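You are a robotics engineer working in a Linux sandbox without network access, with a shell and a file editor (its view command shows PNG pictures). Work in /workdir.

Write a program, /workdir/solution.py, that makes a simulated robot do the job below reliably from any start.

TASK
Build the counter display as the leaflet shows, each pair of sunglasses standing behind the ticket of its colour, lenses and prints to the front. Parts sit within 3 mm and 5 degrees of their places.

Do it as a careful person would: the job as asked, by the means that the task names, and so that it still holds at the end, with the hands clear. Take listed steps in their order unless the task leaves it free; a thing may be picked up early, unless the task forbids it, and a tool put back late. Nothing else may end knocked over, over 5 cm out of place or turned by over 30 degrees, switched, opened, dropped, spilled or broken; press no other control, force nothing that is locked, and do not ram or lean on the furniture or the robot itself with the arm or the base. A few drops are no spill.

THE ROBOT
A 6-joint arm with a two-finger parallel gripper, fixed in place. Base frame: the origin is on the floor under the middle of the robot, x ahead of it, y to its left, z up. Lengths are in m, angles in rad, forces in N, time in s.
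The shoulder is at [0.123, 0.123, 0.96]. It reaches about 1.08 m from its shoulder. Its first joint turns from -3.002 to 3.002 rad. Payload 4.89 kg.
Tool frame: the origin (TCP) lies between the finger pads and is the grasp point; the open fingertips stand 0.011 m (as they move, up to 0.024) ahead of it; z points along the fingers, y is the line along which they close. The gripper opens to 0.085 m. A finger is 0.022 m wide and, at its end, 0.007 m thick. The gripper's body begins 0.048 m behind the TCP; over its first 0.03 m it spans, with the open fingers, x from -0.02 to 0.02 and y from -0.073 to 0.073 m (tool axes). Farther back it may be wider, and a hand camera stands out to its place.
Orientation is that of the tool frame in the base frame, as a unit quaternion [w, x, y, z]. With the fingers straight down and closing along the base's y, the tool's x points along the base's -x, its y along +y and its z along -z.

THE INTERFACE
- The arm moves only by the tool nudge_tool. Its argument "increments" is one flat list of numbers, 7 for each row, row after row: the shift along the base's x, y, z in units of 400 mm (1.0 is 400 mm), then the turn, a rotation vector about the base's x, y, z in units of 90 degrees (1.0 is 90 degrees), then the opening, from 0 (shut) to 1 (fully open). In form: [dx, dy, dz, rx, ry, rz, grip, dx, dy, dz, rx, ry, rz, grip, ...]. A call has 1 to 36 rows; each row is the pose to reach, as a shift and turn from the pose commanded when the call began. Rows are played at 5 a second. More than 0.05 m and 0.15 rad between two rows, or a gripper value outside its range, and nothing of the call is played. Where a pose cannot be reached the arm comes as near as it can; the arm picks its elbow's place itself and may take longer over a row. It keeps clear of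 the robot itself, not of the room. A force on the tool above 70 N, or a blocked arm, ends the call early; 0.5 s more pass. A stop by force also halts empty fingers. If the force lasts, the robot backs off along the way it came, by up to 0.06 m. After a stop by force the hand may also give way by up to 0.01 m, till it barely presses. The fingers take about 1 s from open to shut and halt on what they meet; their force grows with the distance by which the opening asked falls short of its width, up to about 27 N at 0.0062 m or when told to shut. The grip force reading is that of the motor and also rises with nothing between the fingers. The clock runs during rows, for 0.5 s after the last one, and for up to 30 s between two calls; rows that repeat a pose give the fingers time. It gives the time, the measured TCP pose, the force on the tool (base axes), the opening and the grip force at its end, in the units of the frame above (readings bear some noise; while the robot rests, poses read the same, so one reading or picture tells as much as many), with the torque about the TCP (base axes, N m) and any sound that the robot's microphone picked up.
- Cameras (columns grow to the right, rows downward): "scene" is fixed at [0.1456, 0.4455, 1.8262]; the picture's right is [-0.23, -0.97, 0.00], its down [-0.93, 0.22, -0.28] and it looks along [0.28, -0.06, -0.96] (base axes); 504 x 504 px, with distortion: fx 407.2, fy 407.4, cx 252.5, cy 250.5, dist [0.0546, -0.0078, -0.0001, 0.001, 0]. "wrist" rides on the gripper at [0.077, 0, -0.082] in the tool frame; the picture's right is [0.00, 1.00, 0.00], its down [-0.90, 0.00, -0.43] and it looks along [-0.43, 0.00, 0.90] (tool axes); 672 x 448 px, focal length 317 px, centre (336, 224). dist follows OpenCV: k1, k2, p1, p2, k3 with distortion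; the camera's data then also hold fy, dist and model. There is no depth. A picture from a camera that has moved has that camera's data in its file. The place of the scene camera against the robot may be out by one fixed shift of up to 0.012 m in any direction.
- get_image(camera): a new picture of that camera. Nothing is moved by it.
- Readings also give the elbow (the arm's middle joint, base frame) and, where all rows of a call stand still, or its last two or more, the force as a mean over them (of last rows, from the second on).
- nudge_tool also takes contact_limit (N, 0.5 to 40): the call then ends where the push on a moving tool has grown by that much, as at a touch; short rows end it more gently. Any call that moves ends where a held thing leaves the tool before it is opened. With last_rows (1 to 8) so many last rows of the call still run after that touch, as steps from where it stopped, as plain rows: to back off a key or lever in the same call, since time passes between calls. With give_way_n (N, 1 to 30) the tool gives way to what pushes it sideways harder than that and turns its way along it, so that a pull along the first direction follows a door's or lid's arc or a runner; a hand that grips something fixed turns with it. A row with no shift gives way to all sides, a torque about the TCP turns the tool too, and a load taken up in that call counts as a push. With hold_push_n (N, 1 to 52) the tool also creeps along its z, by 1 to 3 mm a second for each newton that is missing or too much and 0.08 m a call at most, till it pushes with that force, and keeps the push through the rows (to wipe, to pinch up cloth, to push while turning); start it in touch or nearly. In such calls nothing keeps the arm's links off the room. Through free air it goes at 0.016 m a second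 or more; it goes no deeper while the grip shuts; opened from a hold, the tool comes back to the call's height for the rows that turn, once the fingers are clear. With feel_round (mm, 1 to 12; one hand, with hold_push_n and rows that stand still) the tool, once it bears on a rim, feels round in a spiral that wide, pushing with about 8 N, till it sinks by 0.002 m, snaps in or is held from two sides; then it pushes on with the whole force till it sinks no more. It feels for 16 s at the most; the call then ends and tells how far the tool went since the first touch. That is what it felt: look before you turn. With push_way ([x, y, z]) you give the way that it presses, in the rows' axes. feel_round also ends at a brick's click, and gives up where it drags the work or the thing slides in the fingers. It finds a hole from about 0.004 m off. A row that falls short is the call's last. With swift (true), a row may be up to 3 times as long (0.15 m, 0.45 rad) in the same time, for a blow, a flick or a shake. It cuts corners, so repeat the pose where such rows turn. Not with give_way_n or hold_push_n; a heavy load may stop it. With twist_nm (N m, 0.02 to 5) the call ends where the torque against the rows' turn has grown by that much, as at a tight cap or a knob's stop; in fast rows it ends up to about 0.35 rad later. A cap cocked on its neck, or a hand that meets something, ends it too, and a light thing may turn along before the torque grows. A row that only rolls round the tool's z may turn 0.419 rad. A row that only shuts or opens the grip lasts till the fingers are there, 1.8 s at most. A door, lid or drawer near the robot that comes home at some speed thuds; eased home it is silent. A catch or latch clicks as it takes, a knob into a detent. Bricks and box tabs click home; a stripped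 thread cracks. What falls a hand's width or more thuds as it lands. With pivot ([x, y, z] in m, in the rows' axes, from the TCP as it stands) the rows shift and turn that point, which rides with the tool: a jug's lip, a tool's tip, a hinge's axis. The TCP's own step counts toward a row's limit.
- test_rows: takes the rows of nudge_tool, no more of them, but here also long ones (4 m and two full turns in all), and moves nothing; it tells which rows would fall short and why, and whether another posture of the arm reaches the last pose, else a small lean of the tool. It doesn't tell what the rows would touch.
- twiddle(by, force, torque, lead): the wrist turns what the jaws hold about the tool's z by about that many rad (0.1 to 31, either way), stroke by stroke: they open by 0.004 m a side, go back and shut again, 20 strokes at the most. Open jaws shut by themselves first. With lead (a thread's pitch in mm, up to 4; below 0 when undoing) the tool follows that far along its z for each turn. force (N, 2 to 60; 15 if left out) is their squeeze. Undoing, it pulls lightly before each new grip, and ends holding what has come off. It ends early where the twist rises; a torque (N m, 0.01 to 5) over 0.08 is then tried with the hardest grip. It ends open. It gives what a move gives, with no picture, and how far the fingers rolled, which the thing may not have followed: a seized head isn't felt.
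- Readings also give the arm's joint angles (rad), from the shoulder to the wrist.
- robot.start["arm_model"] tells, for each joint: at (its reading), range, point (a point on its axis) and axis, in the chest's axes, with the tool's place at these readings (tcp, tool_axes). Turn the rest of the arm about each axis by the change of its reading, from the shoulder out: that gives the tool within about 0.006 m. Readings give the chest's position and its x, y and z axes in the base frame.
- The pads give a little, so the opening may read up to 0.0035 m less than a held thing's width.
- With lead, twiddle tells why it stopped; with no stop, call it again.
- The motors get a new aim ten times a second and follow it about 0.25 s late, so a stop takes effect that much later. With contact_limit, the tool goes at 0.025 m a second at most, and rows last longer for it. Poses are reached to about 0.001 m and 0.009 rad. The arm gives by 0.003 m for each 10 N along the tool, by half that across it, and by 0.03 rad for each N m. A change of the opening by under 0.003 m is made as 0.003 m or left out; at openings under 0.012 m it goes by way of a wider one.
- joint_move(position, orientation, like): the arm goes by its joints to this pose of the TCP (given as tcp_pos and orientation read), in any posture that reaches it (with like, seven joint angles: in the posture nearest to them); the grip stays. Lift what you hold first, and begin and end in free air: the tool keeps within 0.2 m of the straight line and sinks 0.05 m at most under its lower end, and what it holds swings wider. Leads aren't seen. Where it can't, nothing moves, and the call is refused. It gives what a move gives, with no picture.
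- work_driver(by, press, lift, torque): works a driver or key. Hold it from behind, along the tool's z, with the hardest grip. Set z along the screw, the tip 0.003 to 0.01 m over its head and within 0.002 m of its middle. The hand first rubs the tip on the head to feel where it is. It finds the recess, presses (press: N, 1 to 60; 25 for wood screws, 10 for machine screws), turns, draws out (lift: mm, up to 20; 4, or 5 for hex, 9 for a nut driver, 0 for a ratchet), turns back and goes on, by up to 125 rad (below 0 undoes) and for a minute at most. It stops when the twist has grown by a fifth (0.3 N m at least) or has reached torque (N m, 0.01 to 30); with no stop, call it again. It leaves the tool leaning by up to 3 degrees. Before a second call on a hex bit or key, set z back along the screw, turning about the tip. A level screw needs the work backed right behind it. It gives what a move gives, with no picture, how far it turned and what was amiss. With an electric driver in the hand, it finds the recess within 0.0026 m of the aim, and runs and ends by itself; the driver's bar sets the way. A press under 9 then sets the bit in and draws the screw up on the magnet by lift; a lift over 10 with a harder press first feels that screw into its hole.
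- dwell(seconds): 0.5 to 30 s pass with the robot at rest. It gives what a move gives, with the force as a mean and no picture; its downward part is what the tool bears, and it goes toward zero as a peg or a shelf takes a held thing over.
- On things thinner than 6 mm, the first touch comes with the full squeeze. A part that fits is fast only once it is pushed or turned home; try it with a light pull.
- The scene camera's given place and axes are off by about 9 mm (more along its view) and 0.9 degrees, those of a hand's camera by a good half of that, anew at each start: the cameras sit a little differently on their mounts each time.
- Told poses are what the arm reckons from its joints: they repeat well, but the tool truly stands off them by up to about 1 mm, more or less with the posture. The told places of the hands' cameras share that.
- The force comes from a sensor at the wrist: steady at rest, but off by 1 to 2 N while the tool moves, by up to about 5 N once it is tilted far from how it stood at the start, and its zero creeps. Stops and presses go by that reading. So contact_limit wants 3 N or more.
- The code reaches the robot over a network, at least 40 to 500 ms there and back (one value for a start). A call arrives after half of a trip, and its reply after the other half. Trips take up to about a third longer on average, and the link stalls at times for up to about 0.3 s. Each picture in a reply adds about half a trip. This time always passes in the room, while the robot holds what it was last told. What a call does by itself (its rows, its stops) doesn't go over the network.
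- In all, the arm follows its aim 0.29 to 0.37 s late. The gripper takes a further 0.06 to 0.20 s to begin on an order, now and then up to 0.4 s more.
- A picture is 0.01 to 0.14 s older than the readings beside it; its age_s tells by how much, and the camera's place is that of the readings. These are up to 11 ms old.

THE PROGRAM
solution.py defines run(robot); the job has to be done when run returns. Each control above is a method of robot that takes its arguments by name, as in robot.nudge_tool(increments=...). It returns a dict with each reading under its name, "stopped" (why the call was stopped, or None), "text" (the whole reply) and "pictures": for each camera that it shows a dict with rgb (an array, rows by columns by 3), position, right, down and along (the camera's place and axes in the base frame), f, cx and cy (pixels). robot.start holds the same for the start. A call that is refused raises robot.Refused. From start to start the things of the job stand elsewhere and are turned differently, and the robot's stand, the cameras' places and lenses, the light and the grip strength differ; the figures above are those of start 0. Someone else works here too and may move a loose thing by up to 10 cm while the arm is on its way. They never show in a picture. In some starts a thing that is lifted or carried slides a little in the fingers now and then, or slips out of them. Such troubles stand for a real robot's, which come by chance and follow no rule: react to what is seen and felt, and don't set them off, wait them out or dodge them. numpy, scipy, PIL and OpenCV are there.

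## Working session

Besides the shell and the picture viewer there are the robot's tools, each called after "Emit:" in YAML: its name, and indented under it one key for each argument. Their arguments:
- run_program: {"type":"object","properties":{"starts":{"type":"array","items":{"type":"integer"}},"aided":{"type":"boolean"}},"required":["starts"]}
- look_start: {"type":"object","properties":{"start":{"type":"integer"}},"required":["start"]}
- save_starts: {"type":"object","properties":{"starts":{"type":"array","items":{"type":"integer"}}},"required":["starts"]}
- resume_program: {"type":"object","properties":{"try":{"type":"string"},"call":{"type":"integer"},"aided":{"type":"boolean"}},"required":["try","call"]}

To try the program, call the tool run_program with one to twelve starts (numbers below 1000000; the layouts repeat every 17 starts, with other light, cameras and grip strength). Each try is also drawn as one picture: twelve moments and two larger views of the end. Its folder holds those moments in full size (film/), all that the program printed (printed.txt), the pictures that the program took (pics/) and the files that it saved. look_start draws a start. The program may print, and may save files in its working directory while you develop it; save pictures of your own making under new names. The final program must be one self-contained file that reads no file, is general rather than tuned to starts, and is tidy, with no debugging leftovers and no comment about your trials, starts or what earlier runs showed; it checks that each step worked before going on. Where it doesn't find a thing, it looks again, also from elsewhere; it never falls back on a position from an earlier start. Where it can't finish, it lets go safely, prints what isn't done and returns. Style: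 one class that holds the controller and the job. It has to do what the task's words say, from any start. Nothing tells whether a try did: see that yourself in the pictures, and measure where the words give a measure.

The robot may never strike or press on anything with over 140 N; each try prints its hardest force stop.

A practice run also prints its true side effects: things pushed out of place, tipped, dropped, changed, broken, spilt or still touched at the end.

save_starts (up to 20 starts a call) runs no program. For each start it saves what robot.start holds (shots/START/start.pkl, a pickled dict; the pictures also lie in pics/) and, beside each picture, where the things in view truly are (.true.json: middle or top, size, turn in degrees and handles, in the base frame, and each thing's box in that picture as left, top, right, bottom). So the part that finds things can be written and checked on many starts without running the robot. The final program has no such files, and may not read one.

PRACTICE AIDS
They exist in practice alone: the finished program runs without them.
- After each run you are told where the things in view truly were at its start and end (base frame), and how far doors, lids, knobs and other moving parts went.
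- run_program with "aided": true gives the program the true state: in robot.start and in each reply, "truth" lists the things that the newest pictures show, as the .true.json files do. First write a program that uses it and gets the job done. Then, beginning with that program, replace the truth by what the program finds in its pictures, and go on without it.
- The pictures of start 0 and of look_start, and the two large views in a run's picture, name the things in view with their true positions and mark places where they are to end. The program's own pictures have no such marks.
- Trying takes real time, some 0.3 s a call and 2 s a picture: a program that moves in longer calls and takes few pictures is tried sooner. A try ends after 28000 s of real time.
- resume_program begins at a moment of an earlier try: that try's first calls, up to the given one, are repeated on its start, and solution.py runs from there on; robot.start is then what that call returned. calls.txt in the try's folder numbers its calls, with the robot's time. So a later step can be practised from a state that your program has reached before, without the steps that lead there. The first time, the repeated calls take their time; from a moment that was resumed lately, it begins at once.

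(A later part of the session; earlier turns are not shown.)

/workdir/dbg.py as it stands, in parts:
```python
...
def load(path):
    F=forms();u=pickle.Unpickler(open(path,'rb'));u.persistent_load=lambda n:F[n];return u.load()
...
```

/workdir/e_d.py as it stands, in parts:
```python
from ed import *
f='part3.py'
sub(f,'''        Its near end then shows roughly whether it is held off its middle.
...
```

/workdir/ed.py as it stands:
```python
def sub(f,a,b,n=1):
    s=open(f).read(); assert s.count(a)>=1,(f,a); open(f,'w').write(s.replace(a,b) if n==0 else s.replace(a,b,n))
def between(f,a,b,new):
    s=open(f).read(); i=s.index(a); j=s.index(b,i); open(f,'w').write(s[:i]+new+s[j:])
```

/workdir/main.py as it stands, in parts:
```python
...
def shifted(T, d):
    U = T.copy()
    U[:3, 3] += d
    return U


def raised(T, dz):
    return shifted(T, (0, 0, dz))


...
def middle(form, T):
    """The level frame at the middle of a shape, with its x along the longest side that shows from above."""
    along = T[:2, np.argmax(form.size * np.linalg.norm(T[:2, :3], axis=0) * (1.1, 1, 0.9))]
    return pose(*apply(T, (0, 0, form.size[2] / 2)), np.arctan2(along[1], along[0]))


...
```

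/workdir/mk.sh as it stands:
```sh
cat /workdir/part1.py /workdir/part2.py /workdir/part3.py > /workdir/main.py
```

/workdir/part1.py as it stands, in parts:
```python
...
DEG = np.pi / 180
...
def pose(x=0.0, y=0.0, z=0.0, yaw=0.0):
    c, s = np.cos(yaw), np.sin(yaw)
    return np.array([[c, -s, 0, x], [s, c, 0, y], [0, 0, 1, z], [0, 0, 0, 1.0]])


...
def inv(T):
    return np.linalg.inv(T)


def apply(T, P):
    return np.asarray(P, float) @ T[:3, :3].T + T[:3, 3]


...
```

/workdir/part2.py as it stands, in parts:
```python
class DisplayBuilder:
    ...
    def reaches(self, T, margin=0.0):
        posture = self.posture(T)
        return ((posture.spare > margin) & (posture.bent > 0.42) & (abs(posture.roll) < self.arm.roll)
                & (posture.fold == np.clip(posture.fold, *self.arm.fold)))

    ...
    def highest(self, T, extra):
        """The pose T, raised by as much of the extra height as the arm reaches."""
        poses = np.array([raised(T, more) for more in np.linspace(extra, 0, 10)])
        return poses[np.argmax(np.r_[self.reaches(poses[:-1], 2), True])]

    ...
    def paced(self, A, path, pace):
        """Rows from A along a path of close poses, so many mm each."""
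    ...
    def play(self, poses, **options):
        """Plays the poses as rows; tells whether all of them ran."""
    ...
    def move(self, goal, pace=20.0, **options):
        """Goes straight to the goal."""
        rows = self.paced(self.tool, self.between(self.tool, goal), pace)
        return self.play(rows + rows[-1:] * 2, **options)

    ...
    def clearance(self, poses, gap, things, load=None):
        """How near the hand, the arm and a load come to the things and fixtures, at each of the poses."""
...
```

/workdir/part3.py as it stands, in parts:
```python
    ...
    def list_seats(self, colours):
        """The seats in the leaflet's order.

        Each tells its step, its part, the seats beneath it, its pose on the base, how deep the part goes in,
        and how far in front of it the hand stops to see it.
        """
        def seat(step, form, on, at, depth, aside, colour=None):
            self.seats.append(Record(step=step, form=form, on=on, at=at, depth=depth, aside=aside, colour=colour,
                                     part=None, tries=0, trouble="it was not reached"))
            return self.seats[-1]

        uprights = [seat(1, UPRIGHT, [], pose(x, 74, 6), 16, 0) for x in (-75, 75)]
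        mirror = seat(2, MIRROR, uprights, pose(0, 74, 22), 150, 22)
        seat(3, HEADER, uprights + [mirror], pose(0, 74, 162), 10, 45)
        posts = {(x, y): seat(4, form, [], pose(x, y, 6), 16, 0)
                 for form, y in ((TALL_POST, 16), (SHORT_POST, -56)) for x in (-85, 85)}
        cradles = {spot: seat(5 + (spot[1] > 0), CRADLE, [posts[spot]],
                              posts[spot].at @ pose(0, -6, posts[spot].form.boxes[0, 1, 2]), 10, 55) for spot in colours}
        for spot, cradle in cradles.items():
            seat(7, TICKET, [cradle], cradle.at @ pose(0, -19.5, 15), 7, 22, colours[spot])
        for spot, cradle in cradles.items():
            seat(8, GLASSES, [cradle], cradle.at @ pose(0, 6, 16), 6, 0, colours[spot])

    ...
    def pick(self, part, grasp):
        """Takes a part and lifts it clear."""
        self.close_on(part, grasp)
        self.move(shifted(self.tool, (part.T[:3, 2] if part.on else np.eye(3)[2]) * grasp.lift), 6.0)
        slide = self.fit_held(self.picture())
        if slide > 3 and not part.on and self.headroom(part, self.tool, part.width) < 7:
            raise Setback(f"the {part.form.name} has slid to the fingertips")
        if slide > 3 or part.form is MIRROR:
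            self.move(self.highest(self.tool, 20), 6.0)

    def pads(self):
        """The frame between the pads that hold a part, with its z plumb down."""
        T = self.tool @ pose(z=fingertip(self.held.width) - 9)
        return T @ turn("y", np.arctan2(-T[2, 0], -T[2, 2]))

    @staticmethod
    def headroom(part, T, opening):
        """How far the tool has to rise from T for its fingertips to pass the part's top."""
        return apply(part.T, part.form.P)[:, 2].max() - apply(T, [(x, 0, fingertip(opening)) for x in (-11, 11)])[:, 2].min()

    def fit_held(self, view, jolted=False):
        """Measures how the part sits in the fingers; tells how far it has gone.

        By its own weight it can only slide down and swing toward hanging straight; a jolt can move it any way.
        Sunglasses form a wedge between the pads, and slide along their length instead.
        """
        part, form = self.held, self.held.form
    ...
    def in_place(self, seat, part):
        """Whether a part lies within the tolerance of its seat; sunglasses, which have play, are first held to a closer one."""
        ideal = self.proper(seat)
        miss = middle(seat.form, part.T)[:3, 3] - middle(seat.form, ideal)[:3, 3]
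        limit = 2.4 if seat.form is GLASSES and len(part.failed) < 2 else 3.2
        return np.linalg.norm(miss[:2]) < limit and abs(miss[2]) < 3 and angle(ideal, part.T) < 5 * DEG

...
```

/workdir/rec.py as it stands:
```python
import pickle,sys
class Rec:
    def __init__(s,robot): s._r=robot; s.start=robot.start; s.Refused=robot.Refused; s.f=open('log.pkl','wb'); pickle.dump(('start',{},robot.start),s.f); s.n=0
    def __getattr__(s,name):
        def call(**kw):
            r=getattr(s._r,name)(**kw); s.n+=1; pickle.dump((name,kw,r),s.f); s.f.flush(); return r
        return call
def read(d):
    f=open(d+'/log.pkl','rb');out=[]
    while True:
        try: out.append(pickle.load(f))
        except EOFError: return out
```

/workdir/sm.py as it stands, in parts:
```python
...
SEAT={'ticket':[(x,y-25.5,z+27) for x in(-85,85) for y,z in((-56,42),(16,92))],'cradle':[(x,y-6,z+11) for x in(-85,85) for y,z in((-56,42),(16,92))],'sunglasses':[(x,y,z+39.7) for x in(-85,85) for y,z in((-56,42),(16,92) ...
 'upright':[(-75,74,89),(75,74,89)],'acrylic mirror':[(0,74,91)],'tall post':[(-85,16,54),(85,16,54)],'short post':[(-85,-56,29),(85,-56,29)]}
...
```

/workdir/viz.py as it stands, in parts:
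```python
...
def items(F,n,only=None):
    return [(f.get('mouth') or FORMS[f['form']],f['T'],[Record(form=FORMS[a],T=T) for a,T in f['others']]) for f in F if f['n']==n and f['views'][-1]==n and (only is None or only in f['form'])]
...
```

```bash
cd /workdir && ls start0 start0/pics; python3 - <<'E'
import json,glob
for f in glob.glob('shots/0/pics/*.true.json')[:1]:
    d=json.load(open(f))
    print(type(d), d.keys() if isinstance(d,dict) else len(d))
    for t in (d['things'] if isinstance(d,dict) else d): print(t)
E
```

```text
start0:
pics

start0/pics:
000_scene.json
000_scene.png
000_wrist.json
000_wrist.png
<class 'dict'> dict_keys(['time_s', 'things'])
{'name': 'display base', 'centre': [0.502, 0.636, 0.751], 'size': [0.35, 0.19, 0.022], 'yaw': -45.0, 'tilt': 0, 'foot_top_z': [0.74, 0.762]}
{'name': 'short post', 'centre': [0.904, 0.445, 0.763], 'size': [0.016, 0.016, 0.046], 'yaw': 64.0, 'tilt': 0, 'foot_top_z': [0.74, 0.785]}
{'name': 'display cradle', 'centre': [0.144, 0.652, 0.751], 'size': [0.162, 0.051, 0.022], 'yaw': 128.0, 'tilt': 0, 'foot_top_z': [0.74, 0.762]}
{'name': 'blue ticket', 'centre': [0.368, 0.41, 0.757], 'size': [0.036, 0.003, 0.024], 'yaw': -52.0, 'tilt': 0, 'foot_top_z': [0.745, 0.769]}
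{'name': 'blue sunglasses', 'centre': [0.699, 0.359, 0.764], 'size': [0.144, 0.026, 0.047], 'yaw': -47.0, 'tilt': 0, 'foot_top_z': [0.74, 0.787], 'box': [570, 291, 672, 361]}
{'name': 'short post', 'centre': [0.495, 0.35, 0.763], 'size': [0.016, 0.016, 0.046], 'yaw': 111.0, 'tilt': 0, 'foot_top_z': [0.74, 0.785], 'box': [662, 176, 672, 195]}
{'name': 'display cradle', 'centre': [0.191, 0.722, 0.751], 'size': [0.162, 0.051, 0.022], 'yaw': -44.0, 'tilt': 0, 'foot_top_z': [0.74, 0.762]}
{'name': 'yellow ticket', 'centre': [0.331, 0.457, 0.757], 'size': [0.036, 0.003, 0.024], 'yaw': -52.0, 'tilt': 0, 'foot_top_z': [0.745, 0.769]}
{'name': 'yellow sunglasses', 'centre': [0.725, 0.448, 0.764], 'size': [0.144, 0.026, 0.047], 'yaw': -24.0, 'tilt': 0, 'foot_top_z': [0.74, 0.787], 'box': [632, 319, 672, 381]}
{'name': 'tall post', 'centre': [0.77, 0.206, 0.794], 'size': [0.016, 0.016, 0.096], 'yaw': -39.0, 'tilt': 0, 'foot_top_z': [0.746, 0.842]}
{'name': 'display cradle', 'centre': [0.264, 0.787, 0.751], 'size': [0.162, 0.051, 0.022], 'yaw': -45.0, 'tilt': 0, 'foot_top_z': [0.74, 0.762]}
{'name': 'pink ticket', 'centre': [0.294, 0.504, 0.757], 'size': [0.036, 0.003, 0.024], 'yaw': -52.0, 'tilt': 0, 'foot_top_z': [0.745, 0.769]}
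{'name': 'pink sunglasses', 'centre': [0.594, 0.216, 0.764], 'size': [0.144, 0.026, 0.047], 'yaw': 106.0, 'tilt': 0, 'foot_top_z': [0.74, 0.787], 'box': [479, 234, 613, 291]}
{'name': 'tall post', 'centre': [0.802, 0.245, 0.794], 'size': [0.016, 0.016, 0.096], 'yaw': -39.0, 'tilt': 0, 'foot_top_z': [0.746, 0.842]}
{'name': 'display cradle', 'centre': [0.376, 0.881, 0.751], 'size': [0.162, 0.051, 0.022], 'yaw': 63.0, 'tilt': 0, 'foot_top_z': [0.74, 0.762]}
{'name': 'green ticket', 'centre': [0.405, 0.363, 0.757], 'size': [0.036, 0.003, 0.024], 'yaw': -52.0, 'tilt': 0, 'foot_top_z': [0.745, 0.769]}
```

```bash
cd /workdir && grep -n "GLASSES = " -B22 -A8 part1.py | cut -c1-200
```

```text
198-
199-HOLES = [(x, y, w, d) for s in (-1, 1)
200-         for x, y, w, d in ((85 * s, -56, 16.6, 16.6), (85 * s, 16, 16.6, 16.6), (75 * s, 74, 20.6, 14.6))]
201-BASE = shape("base", rim(350, 190, 22) + [e for x, y, w, d in HOLES for e in rim(w, d, 20.8, x, y) * 2],
202-             [block(350, 190, 0, 20.6)], 3.0, sided=True, tone="wood", bar=(350, 190, 25), level=22)
203-SLOT = rim(38.6, 5.6, 22, 0, -19.5)
204-CRADLE = shape("cradle", cuboid(162, 51, 22) + rim(162, 51, 12) + rim(156, 33, 20.6, 0, 6) + SLOT * 3
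205-               + (SLOT * 2 + rim(162, 51, 22))[1::2] * 2 + rim(12, 12, 0, 0, 6) * 4,
206-               [block(162, 51, 0, 20.6)], 2.0, sided=True, tone="white", bar=(162, 51, 8), level=21,
207-               falls=[ON_FACE @ ON_FACE, ON_FACE, inv(ON_FACE), ON_SIDE, inv(ON_SIDE)],
208-               grips=[(0, x, 0, z, 8, abs(x) / 8 + (z - 12) / 7) for x in (0, -12, 12, -25, 25, -40, 40) for z in (12, 16)])
209-HEADER = shape("header", cuboid(196, 26, 36) + (rim(22, 16, 0, -75) + rim(22, 16, 0, 75)) * 3, [block(196, 26, 0, 36)], 2.0,
210-               tone="wood", bar=(196, 28, 12), level=30, falls=[ON_FACE, ON_FACE @ ON_FACE, ON_SIDE], lettering=(75, 8, 28),
211-               grips=[(0, 0, 0, z, past, cost) for z, past, cost in ((20, 11, 0), (26, 11, 0.6), (30, 6, 4))])
212-MIRROR = shape("mirror", cuboid(140, 3, 138) + rim(140, 3, 138)[1::2] * 5 + rim(140, 3, 0)[1::2] * 3,
213-               [block(140, 3, 0, 138)], 2.0, turns=2, falls=[ON_FACE],
214-               play=((0, 0, 0, 0.07, 0, 0.012), (1, 1, 1, 0.007, 1, 0.012), (0, 0.5, 0.5, 0.02, 0.001, 0.01)),
215-               grips=[(0, 0, 0, z, 11, (118 - z) / 50) for z in (118, 98, 87, 80)])
216-TICKET = shape("ticket", cuboid(36, 3, 24) + (rim(36, 3, 24)[1::2] + rim(36, 3, 0)[1::2]) * 2,
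217-               [block(36, 3, 0, 24)], 1.0, bar=(36, 6, 8), level=20, falls=[ON_FACE, ON_SIDE], lettering=(13, 2, 23),
218-               play=((2, 0, 0, 0.33, 0, 0.03), (1, 1, 1, 0.03, 1, 0.03), (0.6, 0.15, 0.2, 0.03, 0.005, 0.015)),
219-               grips=[(0, 0, 0, 19, 7, 0), (0, 0, 0, 19, 4, 0.6)])
220:TALL_POST, SHORT_POST, UPRIGHT, GLASSES = post("tall post", 86), post("short post", 36), upright(), sunglasses()
221-POST_RACK = shape("post rack", cuboid(300, 50, 20), [block(300, 50, 0, 20)], 3.0, tone="slate", bar=(300, 50, 15), level=18)
222-TICKET_RACK = shape("ticket rack", cuboid(240, 32, 12), [block(240, 32, 0, 12)], 3.0, tone="slate", bar=(240, 32, 12), level=11)
223-STAND = shape("mirror stand", cuboid(160, 56, 24) + rim(144, 7, 24), [block(160, 56, 0, 24)], 3.0,
224-              screens=np.array([block(160, 56, 0, 24), block(140, 3, 0, 144)]), tone="slate", bar=(160, 54, 12), level=20)
225-RACKS = {POST_RACK: [(pose(x, 0, 6, np.pi / 2), (UPRIGHT, TALL_POST)) for x in range(-125, 126, 50)],
226-         TICKET_RACK: [(pose(x, 0, 5), (TICKET,)) for x in (-90, -30, 30, 90)], STAND: [(pose(z=6), (MIRROR,))]}
227-REST = pose(0, -20, 22)
228-SHEET = pose(z=45) @ turn("x", 60 * DEG)
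```

View /workdir/runs/059_start129/film.png

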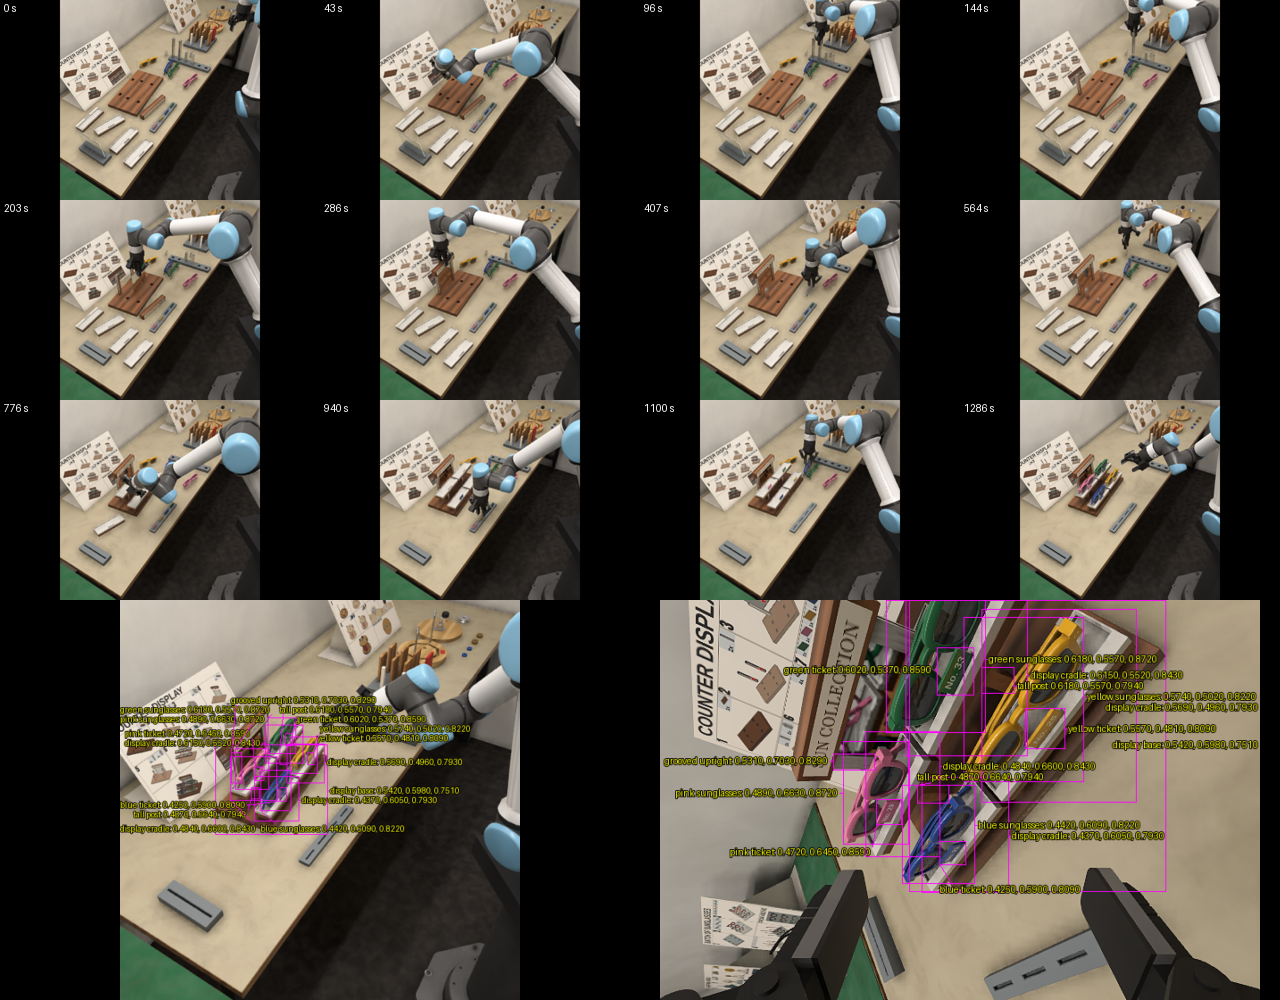

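```bash
cd /workdir && cat > w2.py <<'E'
import glob,re,numpy as np,rec,sys
from sm import *
np.set_printoptions(suppress=True,precision=2)
rows={}
for d in [d for a in sys.argv[1:] for d in sorted(glob.glob('runs/'+a+'_start*'))]:
    try: L=rec.read(d)
    except Exception as e: continue
    seen={};B=None
    for a,k,r in L[-14:]:
        tr=r.get('truth') or [];tr=tr['things'] if isinstance(tr,dict) else tr
        for t in tr:
            if 'display base' in t['name']: B=pose(t['centre'][0]*1000,t['centre'][1]*1000,740,t['yaw']*DEG);by=t['yaw']
        for t in tr:
            kind=[k for k in SEAT if k in t['name']]
            if kind and B is not None:
                p=apply(inv(B),np.array(t['centre'])*1000);e=p-np.array(SEAT[kind[0]]);i=np.argmin(np.linalg.norm(e,axis=1));seen[(kind[0],i)]=e[i]
    for (k,i),e in seen.items():
        if np.linalg.norm(e)<8: rows.setdefault(k,[]).append(np.r_[e,i])
for k,R in rows.items():
    R=np.array(R);n=np.linalg.norm(R[:,:2],axis=1);print(k,len(R),R[:,:3].mean(0),R[:,:3].std(0),np.sort(n)[-4:])
E
python3 w2.py '04[0-9]' '05[0-9]'; grep -n "^def sunglasses" -A22 part1.py | cut -c1-180
```

```text
short post 88 [0.08 0.18 0.  ] [0.49 0.62 0.  ] [1.41 1.62 1.62 1.88]
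cradle 180 [-0.05  0.45  0.  ] [0.59 0.68 0.  ] [1.97 1.97 2.03 2.13]
ticket 178 [-0.05  0.38  0.  ] [0.61 0.68 0.  ] [1.88 1.91 1.94 2.22]
sunglasses 127 [0.05 1.14 0.3 ] [0.88 0.77 0.  ] [2.74 2.8  3.13 3.24]
tall post 89 [0.14 0.04 0.  ] [0.45 0.6  0.  ] [1.32 1.32 1.49 1.77]
upright 5 [ 0.01 -0.12  0.  ] [0.3  0.48 0.  ] [0.34 0.35 0.77 0.85]
acrylic mirror 2 [0.54 0.42 0.  ] [0.89 0.09 0.  ] [0.48 1.52]
178:def sunglasses():
179-    lens = [(7.8, 34, 3.2), (13.2, 42, 3.1), (23.5, 44.4, 3.1), (46.3, 44.6, 3.1), (57, 42, 3), (60.4, 32.6, 3.1), (59.4, 20, 2.9),
180-            (55.6, 8.5, 2.3), (47, 3, 2.1), (35, 2, 2), (24.5, 3, 2.1), (15.6, 10, 2.4), (11, 20, 2.4), (7.8, 34, 3.2)]
181-    brow = [(12, 37.2, 3.3), (22, 40.5, 3.3), (35, 41.2, 3.3), (48, 40.3, 3.3), (57, 37.3, 3.3)]
182-    bridge = [(0, 33, 2.1), (8, 31.3, 2.1)]
183-    temples = [[(-64, 1.8, 33.5), (25, 10.1, 33.5), (43.6, 10.7, 26.5), (57.7, 11.2, 16), (69.7, 11.3, 5.5)],
184-               [(64, 1.8, 33.5), (-25, 3, 33.5), (-45, 2.6, 27.5), (-57.3, 2.4, 16), (-69.8, 2, 5.5)]]
185-    chains = [[(s * x, -10.2, z, r) for x, z, r in chain] for s in (-1, 1) for chain in (lens, brow, bridge)]
186-    chains += [[(*point, 1.8) for point in temple] for temple in temples]
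187-    ends = [(w, d, h, s * x, y, z) for s in (-1, 1)
188-            for w, d, h, x, y, z in ((7.8, 11.7, 10, 66.2, -7, 29.9), (5, 4.5, 5, 66.5, 1.1, 33.5))]
189-    lines = [line for chain in chains for line in zip(chain, chain[1:])]
190-    lines += [np.add(line, end[3:]) for end in ends for line in cuboid(*end[:3])]
191-    screens = [block(w, d, z, z + h, x, y) for w, d, h, x, y, z in ends] + [block(38, 1, 9, 38, s * 35, -10.2) for s in (-1, 1)]
192-    return shape("sunglasses", lines, [block(144, 26, 0, 40), block(126, 6, 0, 47, 0, -10)], 2.0, screens=np.array(screens),
193-                 sided=True, bar=(140, 20, 12), level=32,
194-                 falls=[ON_FACE, inv(ON_FACE) @ turn("z", -5 * DEG), turn("x", -150 * DEG)],
195-                 grips=[(1.5 * (x <= 0), x, 0.04 * x - 1.25, 35, past, cost + 6 * (x == 0))
196-                        for x in (-24, 24, 0) for past, cost in ((9, 0), (6, 0.6))])
197-
198-
199-HOLES = [(x, y, w, d) for s in (-1, 1)
200-         for x, y, w, d in ((85 * s, -56, 16.6, 16.6), (85 * s, 16, 16.6, 16.6), (75 * s, 74, 20.6, 14.6))]
```

```bash
cd /workdir && cat > e13.py <<'E'
from ed import *
sub('part3.py','cradle.at @ pose(0, 6, 16), 6, 0','cradle.at @ pose(0, 5.3, 16), 6, 0')
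sub('part3.py','limit = 2.4 if','limit = 2.3 if')
sub('part3.py','''            self.move(self.highest(self.tool, 20), 6.0)

''','''            self.move(self.highest(self.tool, 20), 6.0)
        self.leave_edge()

    def leave_edge(self):
        """Carries the held part in from the table's edge, as far and as low as there is room for it."""
        edge, things = self.bench.edge, [t for t in self.things if t is not self.held]
        inside = (inv(edge) @ middle(self.held.form, self.tool @ self.grip))[1, 3]
        steps = [np.array((x, y, z)) for y in np.arange(125 - inside, 20, -15) for x in (0, -y / 2, y / 2) for z in (0, 15, 30, 45)]
        for step in sorted(steps, key=lambda step: abs(step[0]) / 3 - step[1] + step[2]):
            start = raised(self.tool, step[2])
            way = np.array([shifted(start, s * edge[:3, :2] @ step[:2]) for s in np.linspace(0, 1, 12)])
            if self.reaches(way, 5).all() and self.clearance(way, self.gap, things, self.held).min() > 7:
                DBG("NOTE inward", inside, step)
                self.play(self.paced(self.tool, way[:1], 8.0) + self.paced(start, way[1:], 20.0) + [way[-1]])
                return
        if steps: DBG("NOTE no inward", inside)

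''')
sub('part3.py','''colours[spot])

    # ------------------------------------------------------------ keeping track''','''colours[spot])

    # ------------------------------------------------------------ keeping track''')
E
python3 e13.py; sed -n 77,108p part2.py; tail -5 part2.py; cat wrapper.py | head -60
```

```text
        return poses[np.argmax(np.r_[self.reaches(poses[:-1], 2), True])]

    def between(self, A, B, step=15.0):
        """Poses from A to B, with the wrist rolling the way that its joint allows."""
        ends = np.array([A, B])
        roll, bearing = self.posture(ends).roll * (apart(A, B) > 100 or angle(A, B) > 0.1), self.bearing(ends)
        level = [pose(yaw=-b) @ T @ turn("z", -r) for T, b, r in zip(ends, bearing, roll)]
        lean = rotvec(level[1] @ inv(level[0]))
        swing = np.linalg.norm(lean) + abs(roll[1] - roll[0] - bearing[1] + bearing[0])
        n = int(max(apart(A, B), 150 * swing) / step) + 1
        s = np.arange(1, n + 1)[:, None] / n
        spin = np.eye(6)[5]
        path = (twist(spin * (bearing[0] + s * (bearing[1] - bearing[0]))) @ twist(s * np.r_[0, 0, 0, lean]) @ level[0]
                @ twist(spin * (roll[0] + s * (roll[1] - roll[0]))))
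        path[:, :3, 3] = A[:3, 3] + s * (B[:3, 3] - A[:3, 3])
        return path

    def paced(self, A, path, pace):
        """Rows from A along a path of close poses, so many mm each."""
        path = np.concatenate([[A], path])
        moves = np.c_[np.diff(path[:, :3, 3], axis=0), rotvec(path[1:] @ inv(path[:-1]))]
        cost = np.maximum(np.linalg.norm(moves[:, :3], axis=1), np.linalg.norm(moves[:, 3:], axis=1) / 0.003) / pace
        clock = np.r_[0, np.cumsum(cost + 1e-9)]
        rows = []
        for t in np.linspace(0, clock[-1], int(clock[-1]) + 2)[1:]:
            i = min(np.searchsorted(clock, t), len(moves)) - 1
            part = moves[i] * (t - clock[i]) / (clock[i + 1] - clock[i])
            rows.append(twist(np.r_[0, 0, 0, part[3:]]) @ path[i])
            rows[-1][:3, 3] = path[i, :3, 3] + part[:3]
        return rows

    def play(self, poses, **options):
        face = cv2.GaussianBlur(np.log(sample(view.smooth, uv)[:, ok.all(0)] + 30), (0, 0), 1.0)
        up, along = (np.linalg.norm(slope, axis=2) for slope in np.gradient(face, axis=(0, 1)))
        rows = np.convolve(np.maximum(along - 0.2 * up, 0).mean(1), np.ones(6) / 6, "valid")
        DBG("lettering", thing.form.name, thing.colour, 1000 * rows.max(), Z[rows.argmax() + 3, 0], front)
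        return Record(contrast=rows.max(), height=Z[rows.argmax() + 3, 0], front=front)
import sys,os; sys.path.insert(0,'/workdir')
import main,dbg,stage
from main import *
from rec import Rec
def run(robot):
    robot=Rec(robot); dbg.DBG.start(robot)
    job=eval(open('/workdir/resume.txt').read()) if os.path.exists('/workdir/resume.txt') else {}
    if isinstance(job,list):
        here=np.array(robot.start['tcp_pos'])*1000
        job=min(job,key=lambda j:np.linalg.norm(dbg.load('/workdir/runs/'+j['state']+'.pkl')['tool'][:3,3]-here))
    if 'state' in job:
        c=main.DisplayBuilder.__new__(main.DisplayBuilder)
        vars(c).update(dbg.load('/workdir/runs/'+job['state']+'.pkl'));c.robot=robot
        for t in c.things: vars(t).setdefault('origin',t.T)
        vars(c.arm).setdefault('rest',[0.9,-0.095,0.0,2.03,1.93,1.571,0.9]);vars(c.arm).setdefault('fold',np.array([-2.62,3.094]))
        for s in c.seats: vars(s).update(tries=0,trouble=None if s.part else 'not reached')
        if not hasattr(c.bench,'edge'):
            top=raised(c.bench.T,c.table-c.bench.T[2,3]);c.bench.T=top;c.bench.edge=top@pose(0,c.bench.low[1]-20+job['edge'][0],0,job['edge'][1]*DEG);c.fixtures[0]=solids(c.bench.edge,EDGE.boxes)
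        if len(c.fixtures)==2:
            (A,a),leaf=c.fixtures;c.fixtures=[(A[:1],a[:1]),(A[1:],a[1:]),leaf]
        c.take_reading(robot.dwell(seconds=0.5))
    else: c=main.DisplayBuilder(robot)
    if 'drop' in job: stage.install(c,robot,job['drop'],job.get('seed',0)+int(abs(c.arm.root[2]*1000+c.tool[0,3]*100))%1000)
    if 'do' in job: exec(job['do'])
    if 'seats' in job:
        if not c.seats: c.take_stock();DBG.state(c)
        for i in job['seats']:
            seat=c.seats[i]
            for _ in range(8):
                if seat.part: break
                try: c.fill(seat)
                except Setback as s:
                    DBG('SETBACK',s)
                    if c.held: c.put_away()
        DBG.state(c)
    else: c.build()
```

```bash
cd /workdir && sh mk.sh && cmp wrapper.py solution.py && ls resume.txt 2>&1; python3 -c "import main" && echo ok
```

```text
ls: cannot access 'resume.txt': No such file or directory
ok
```

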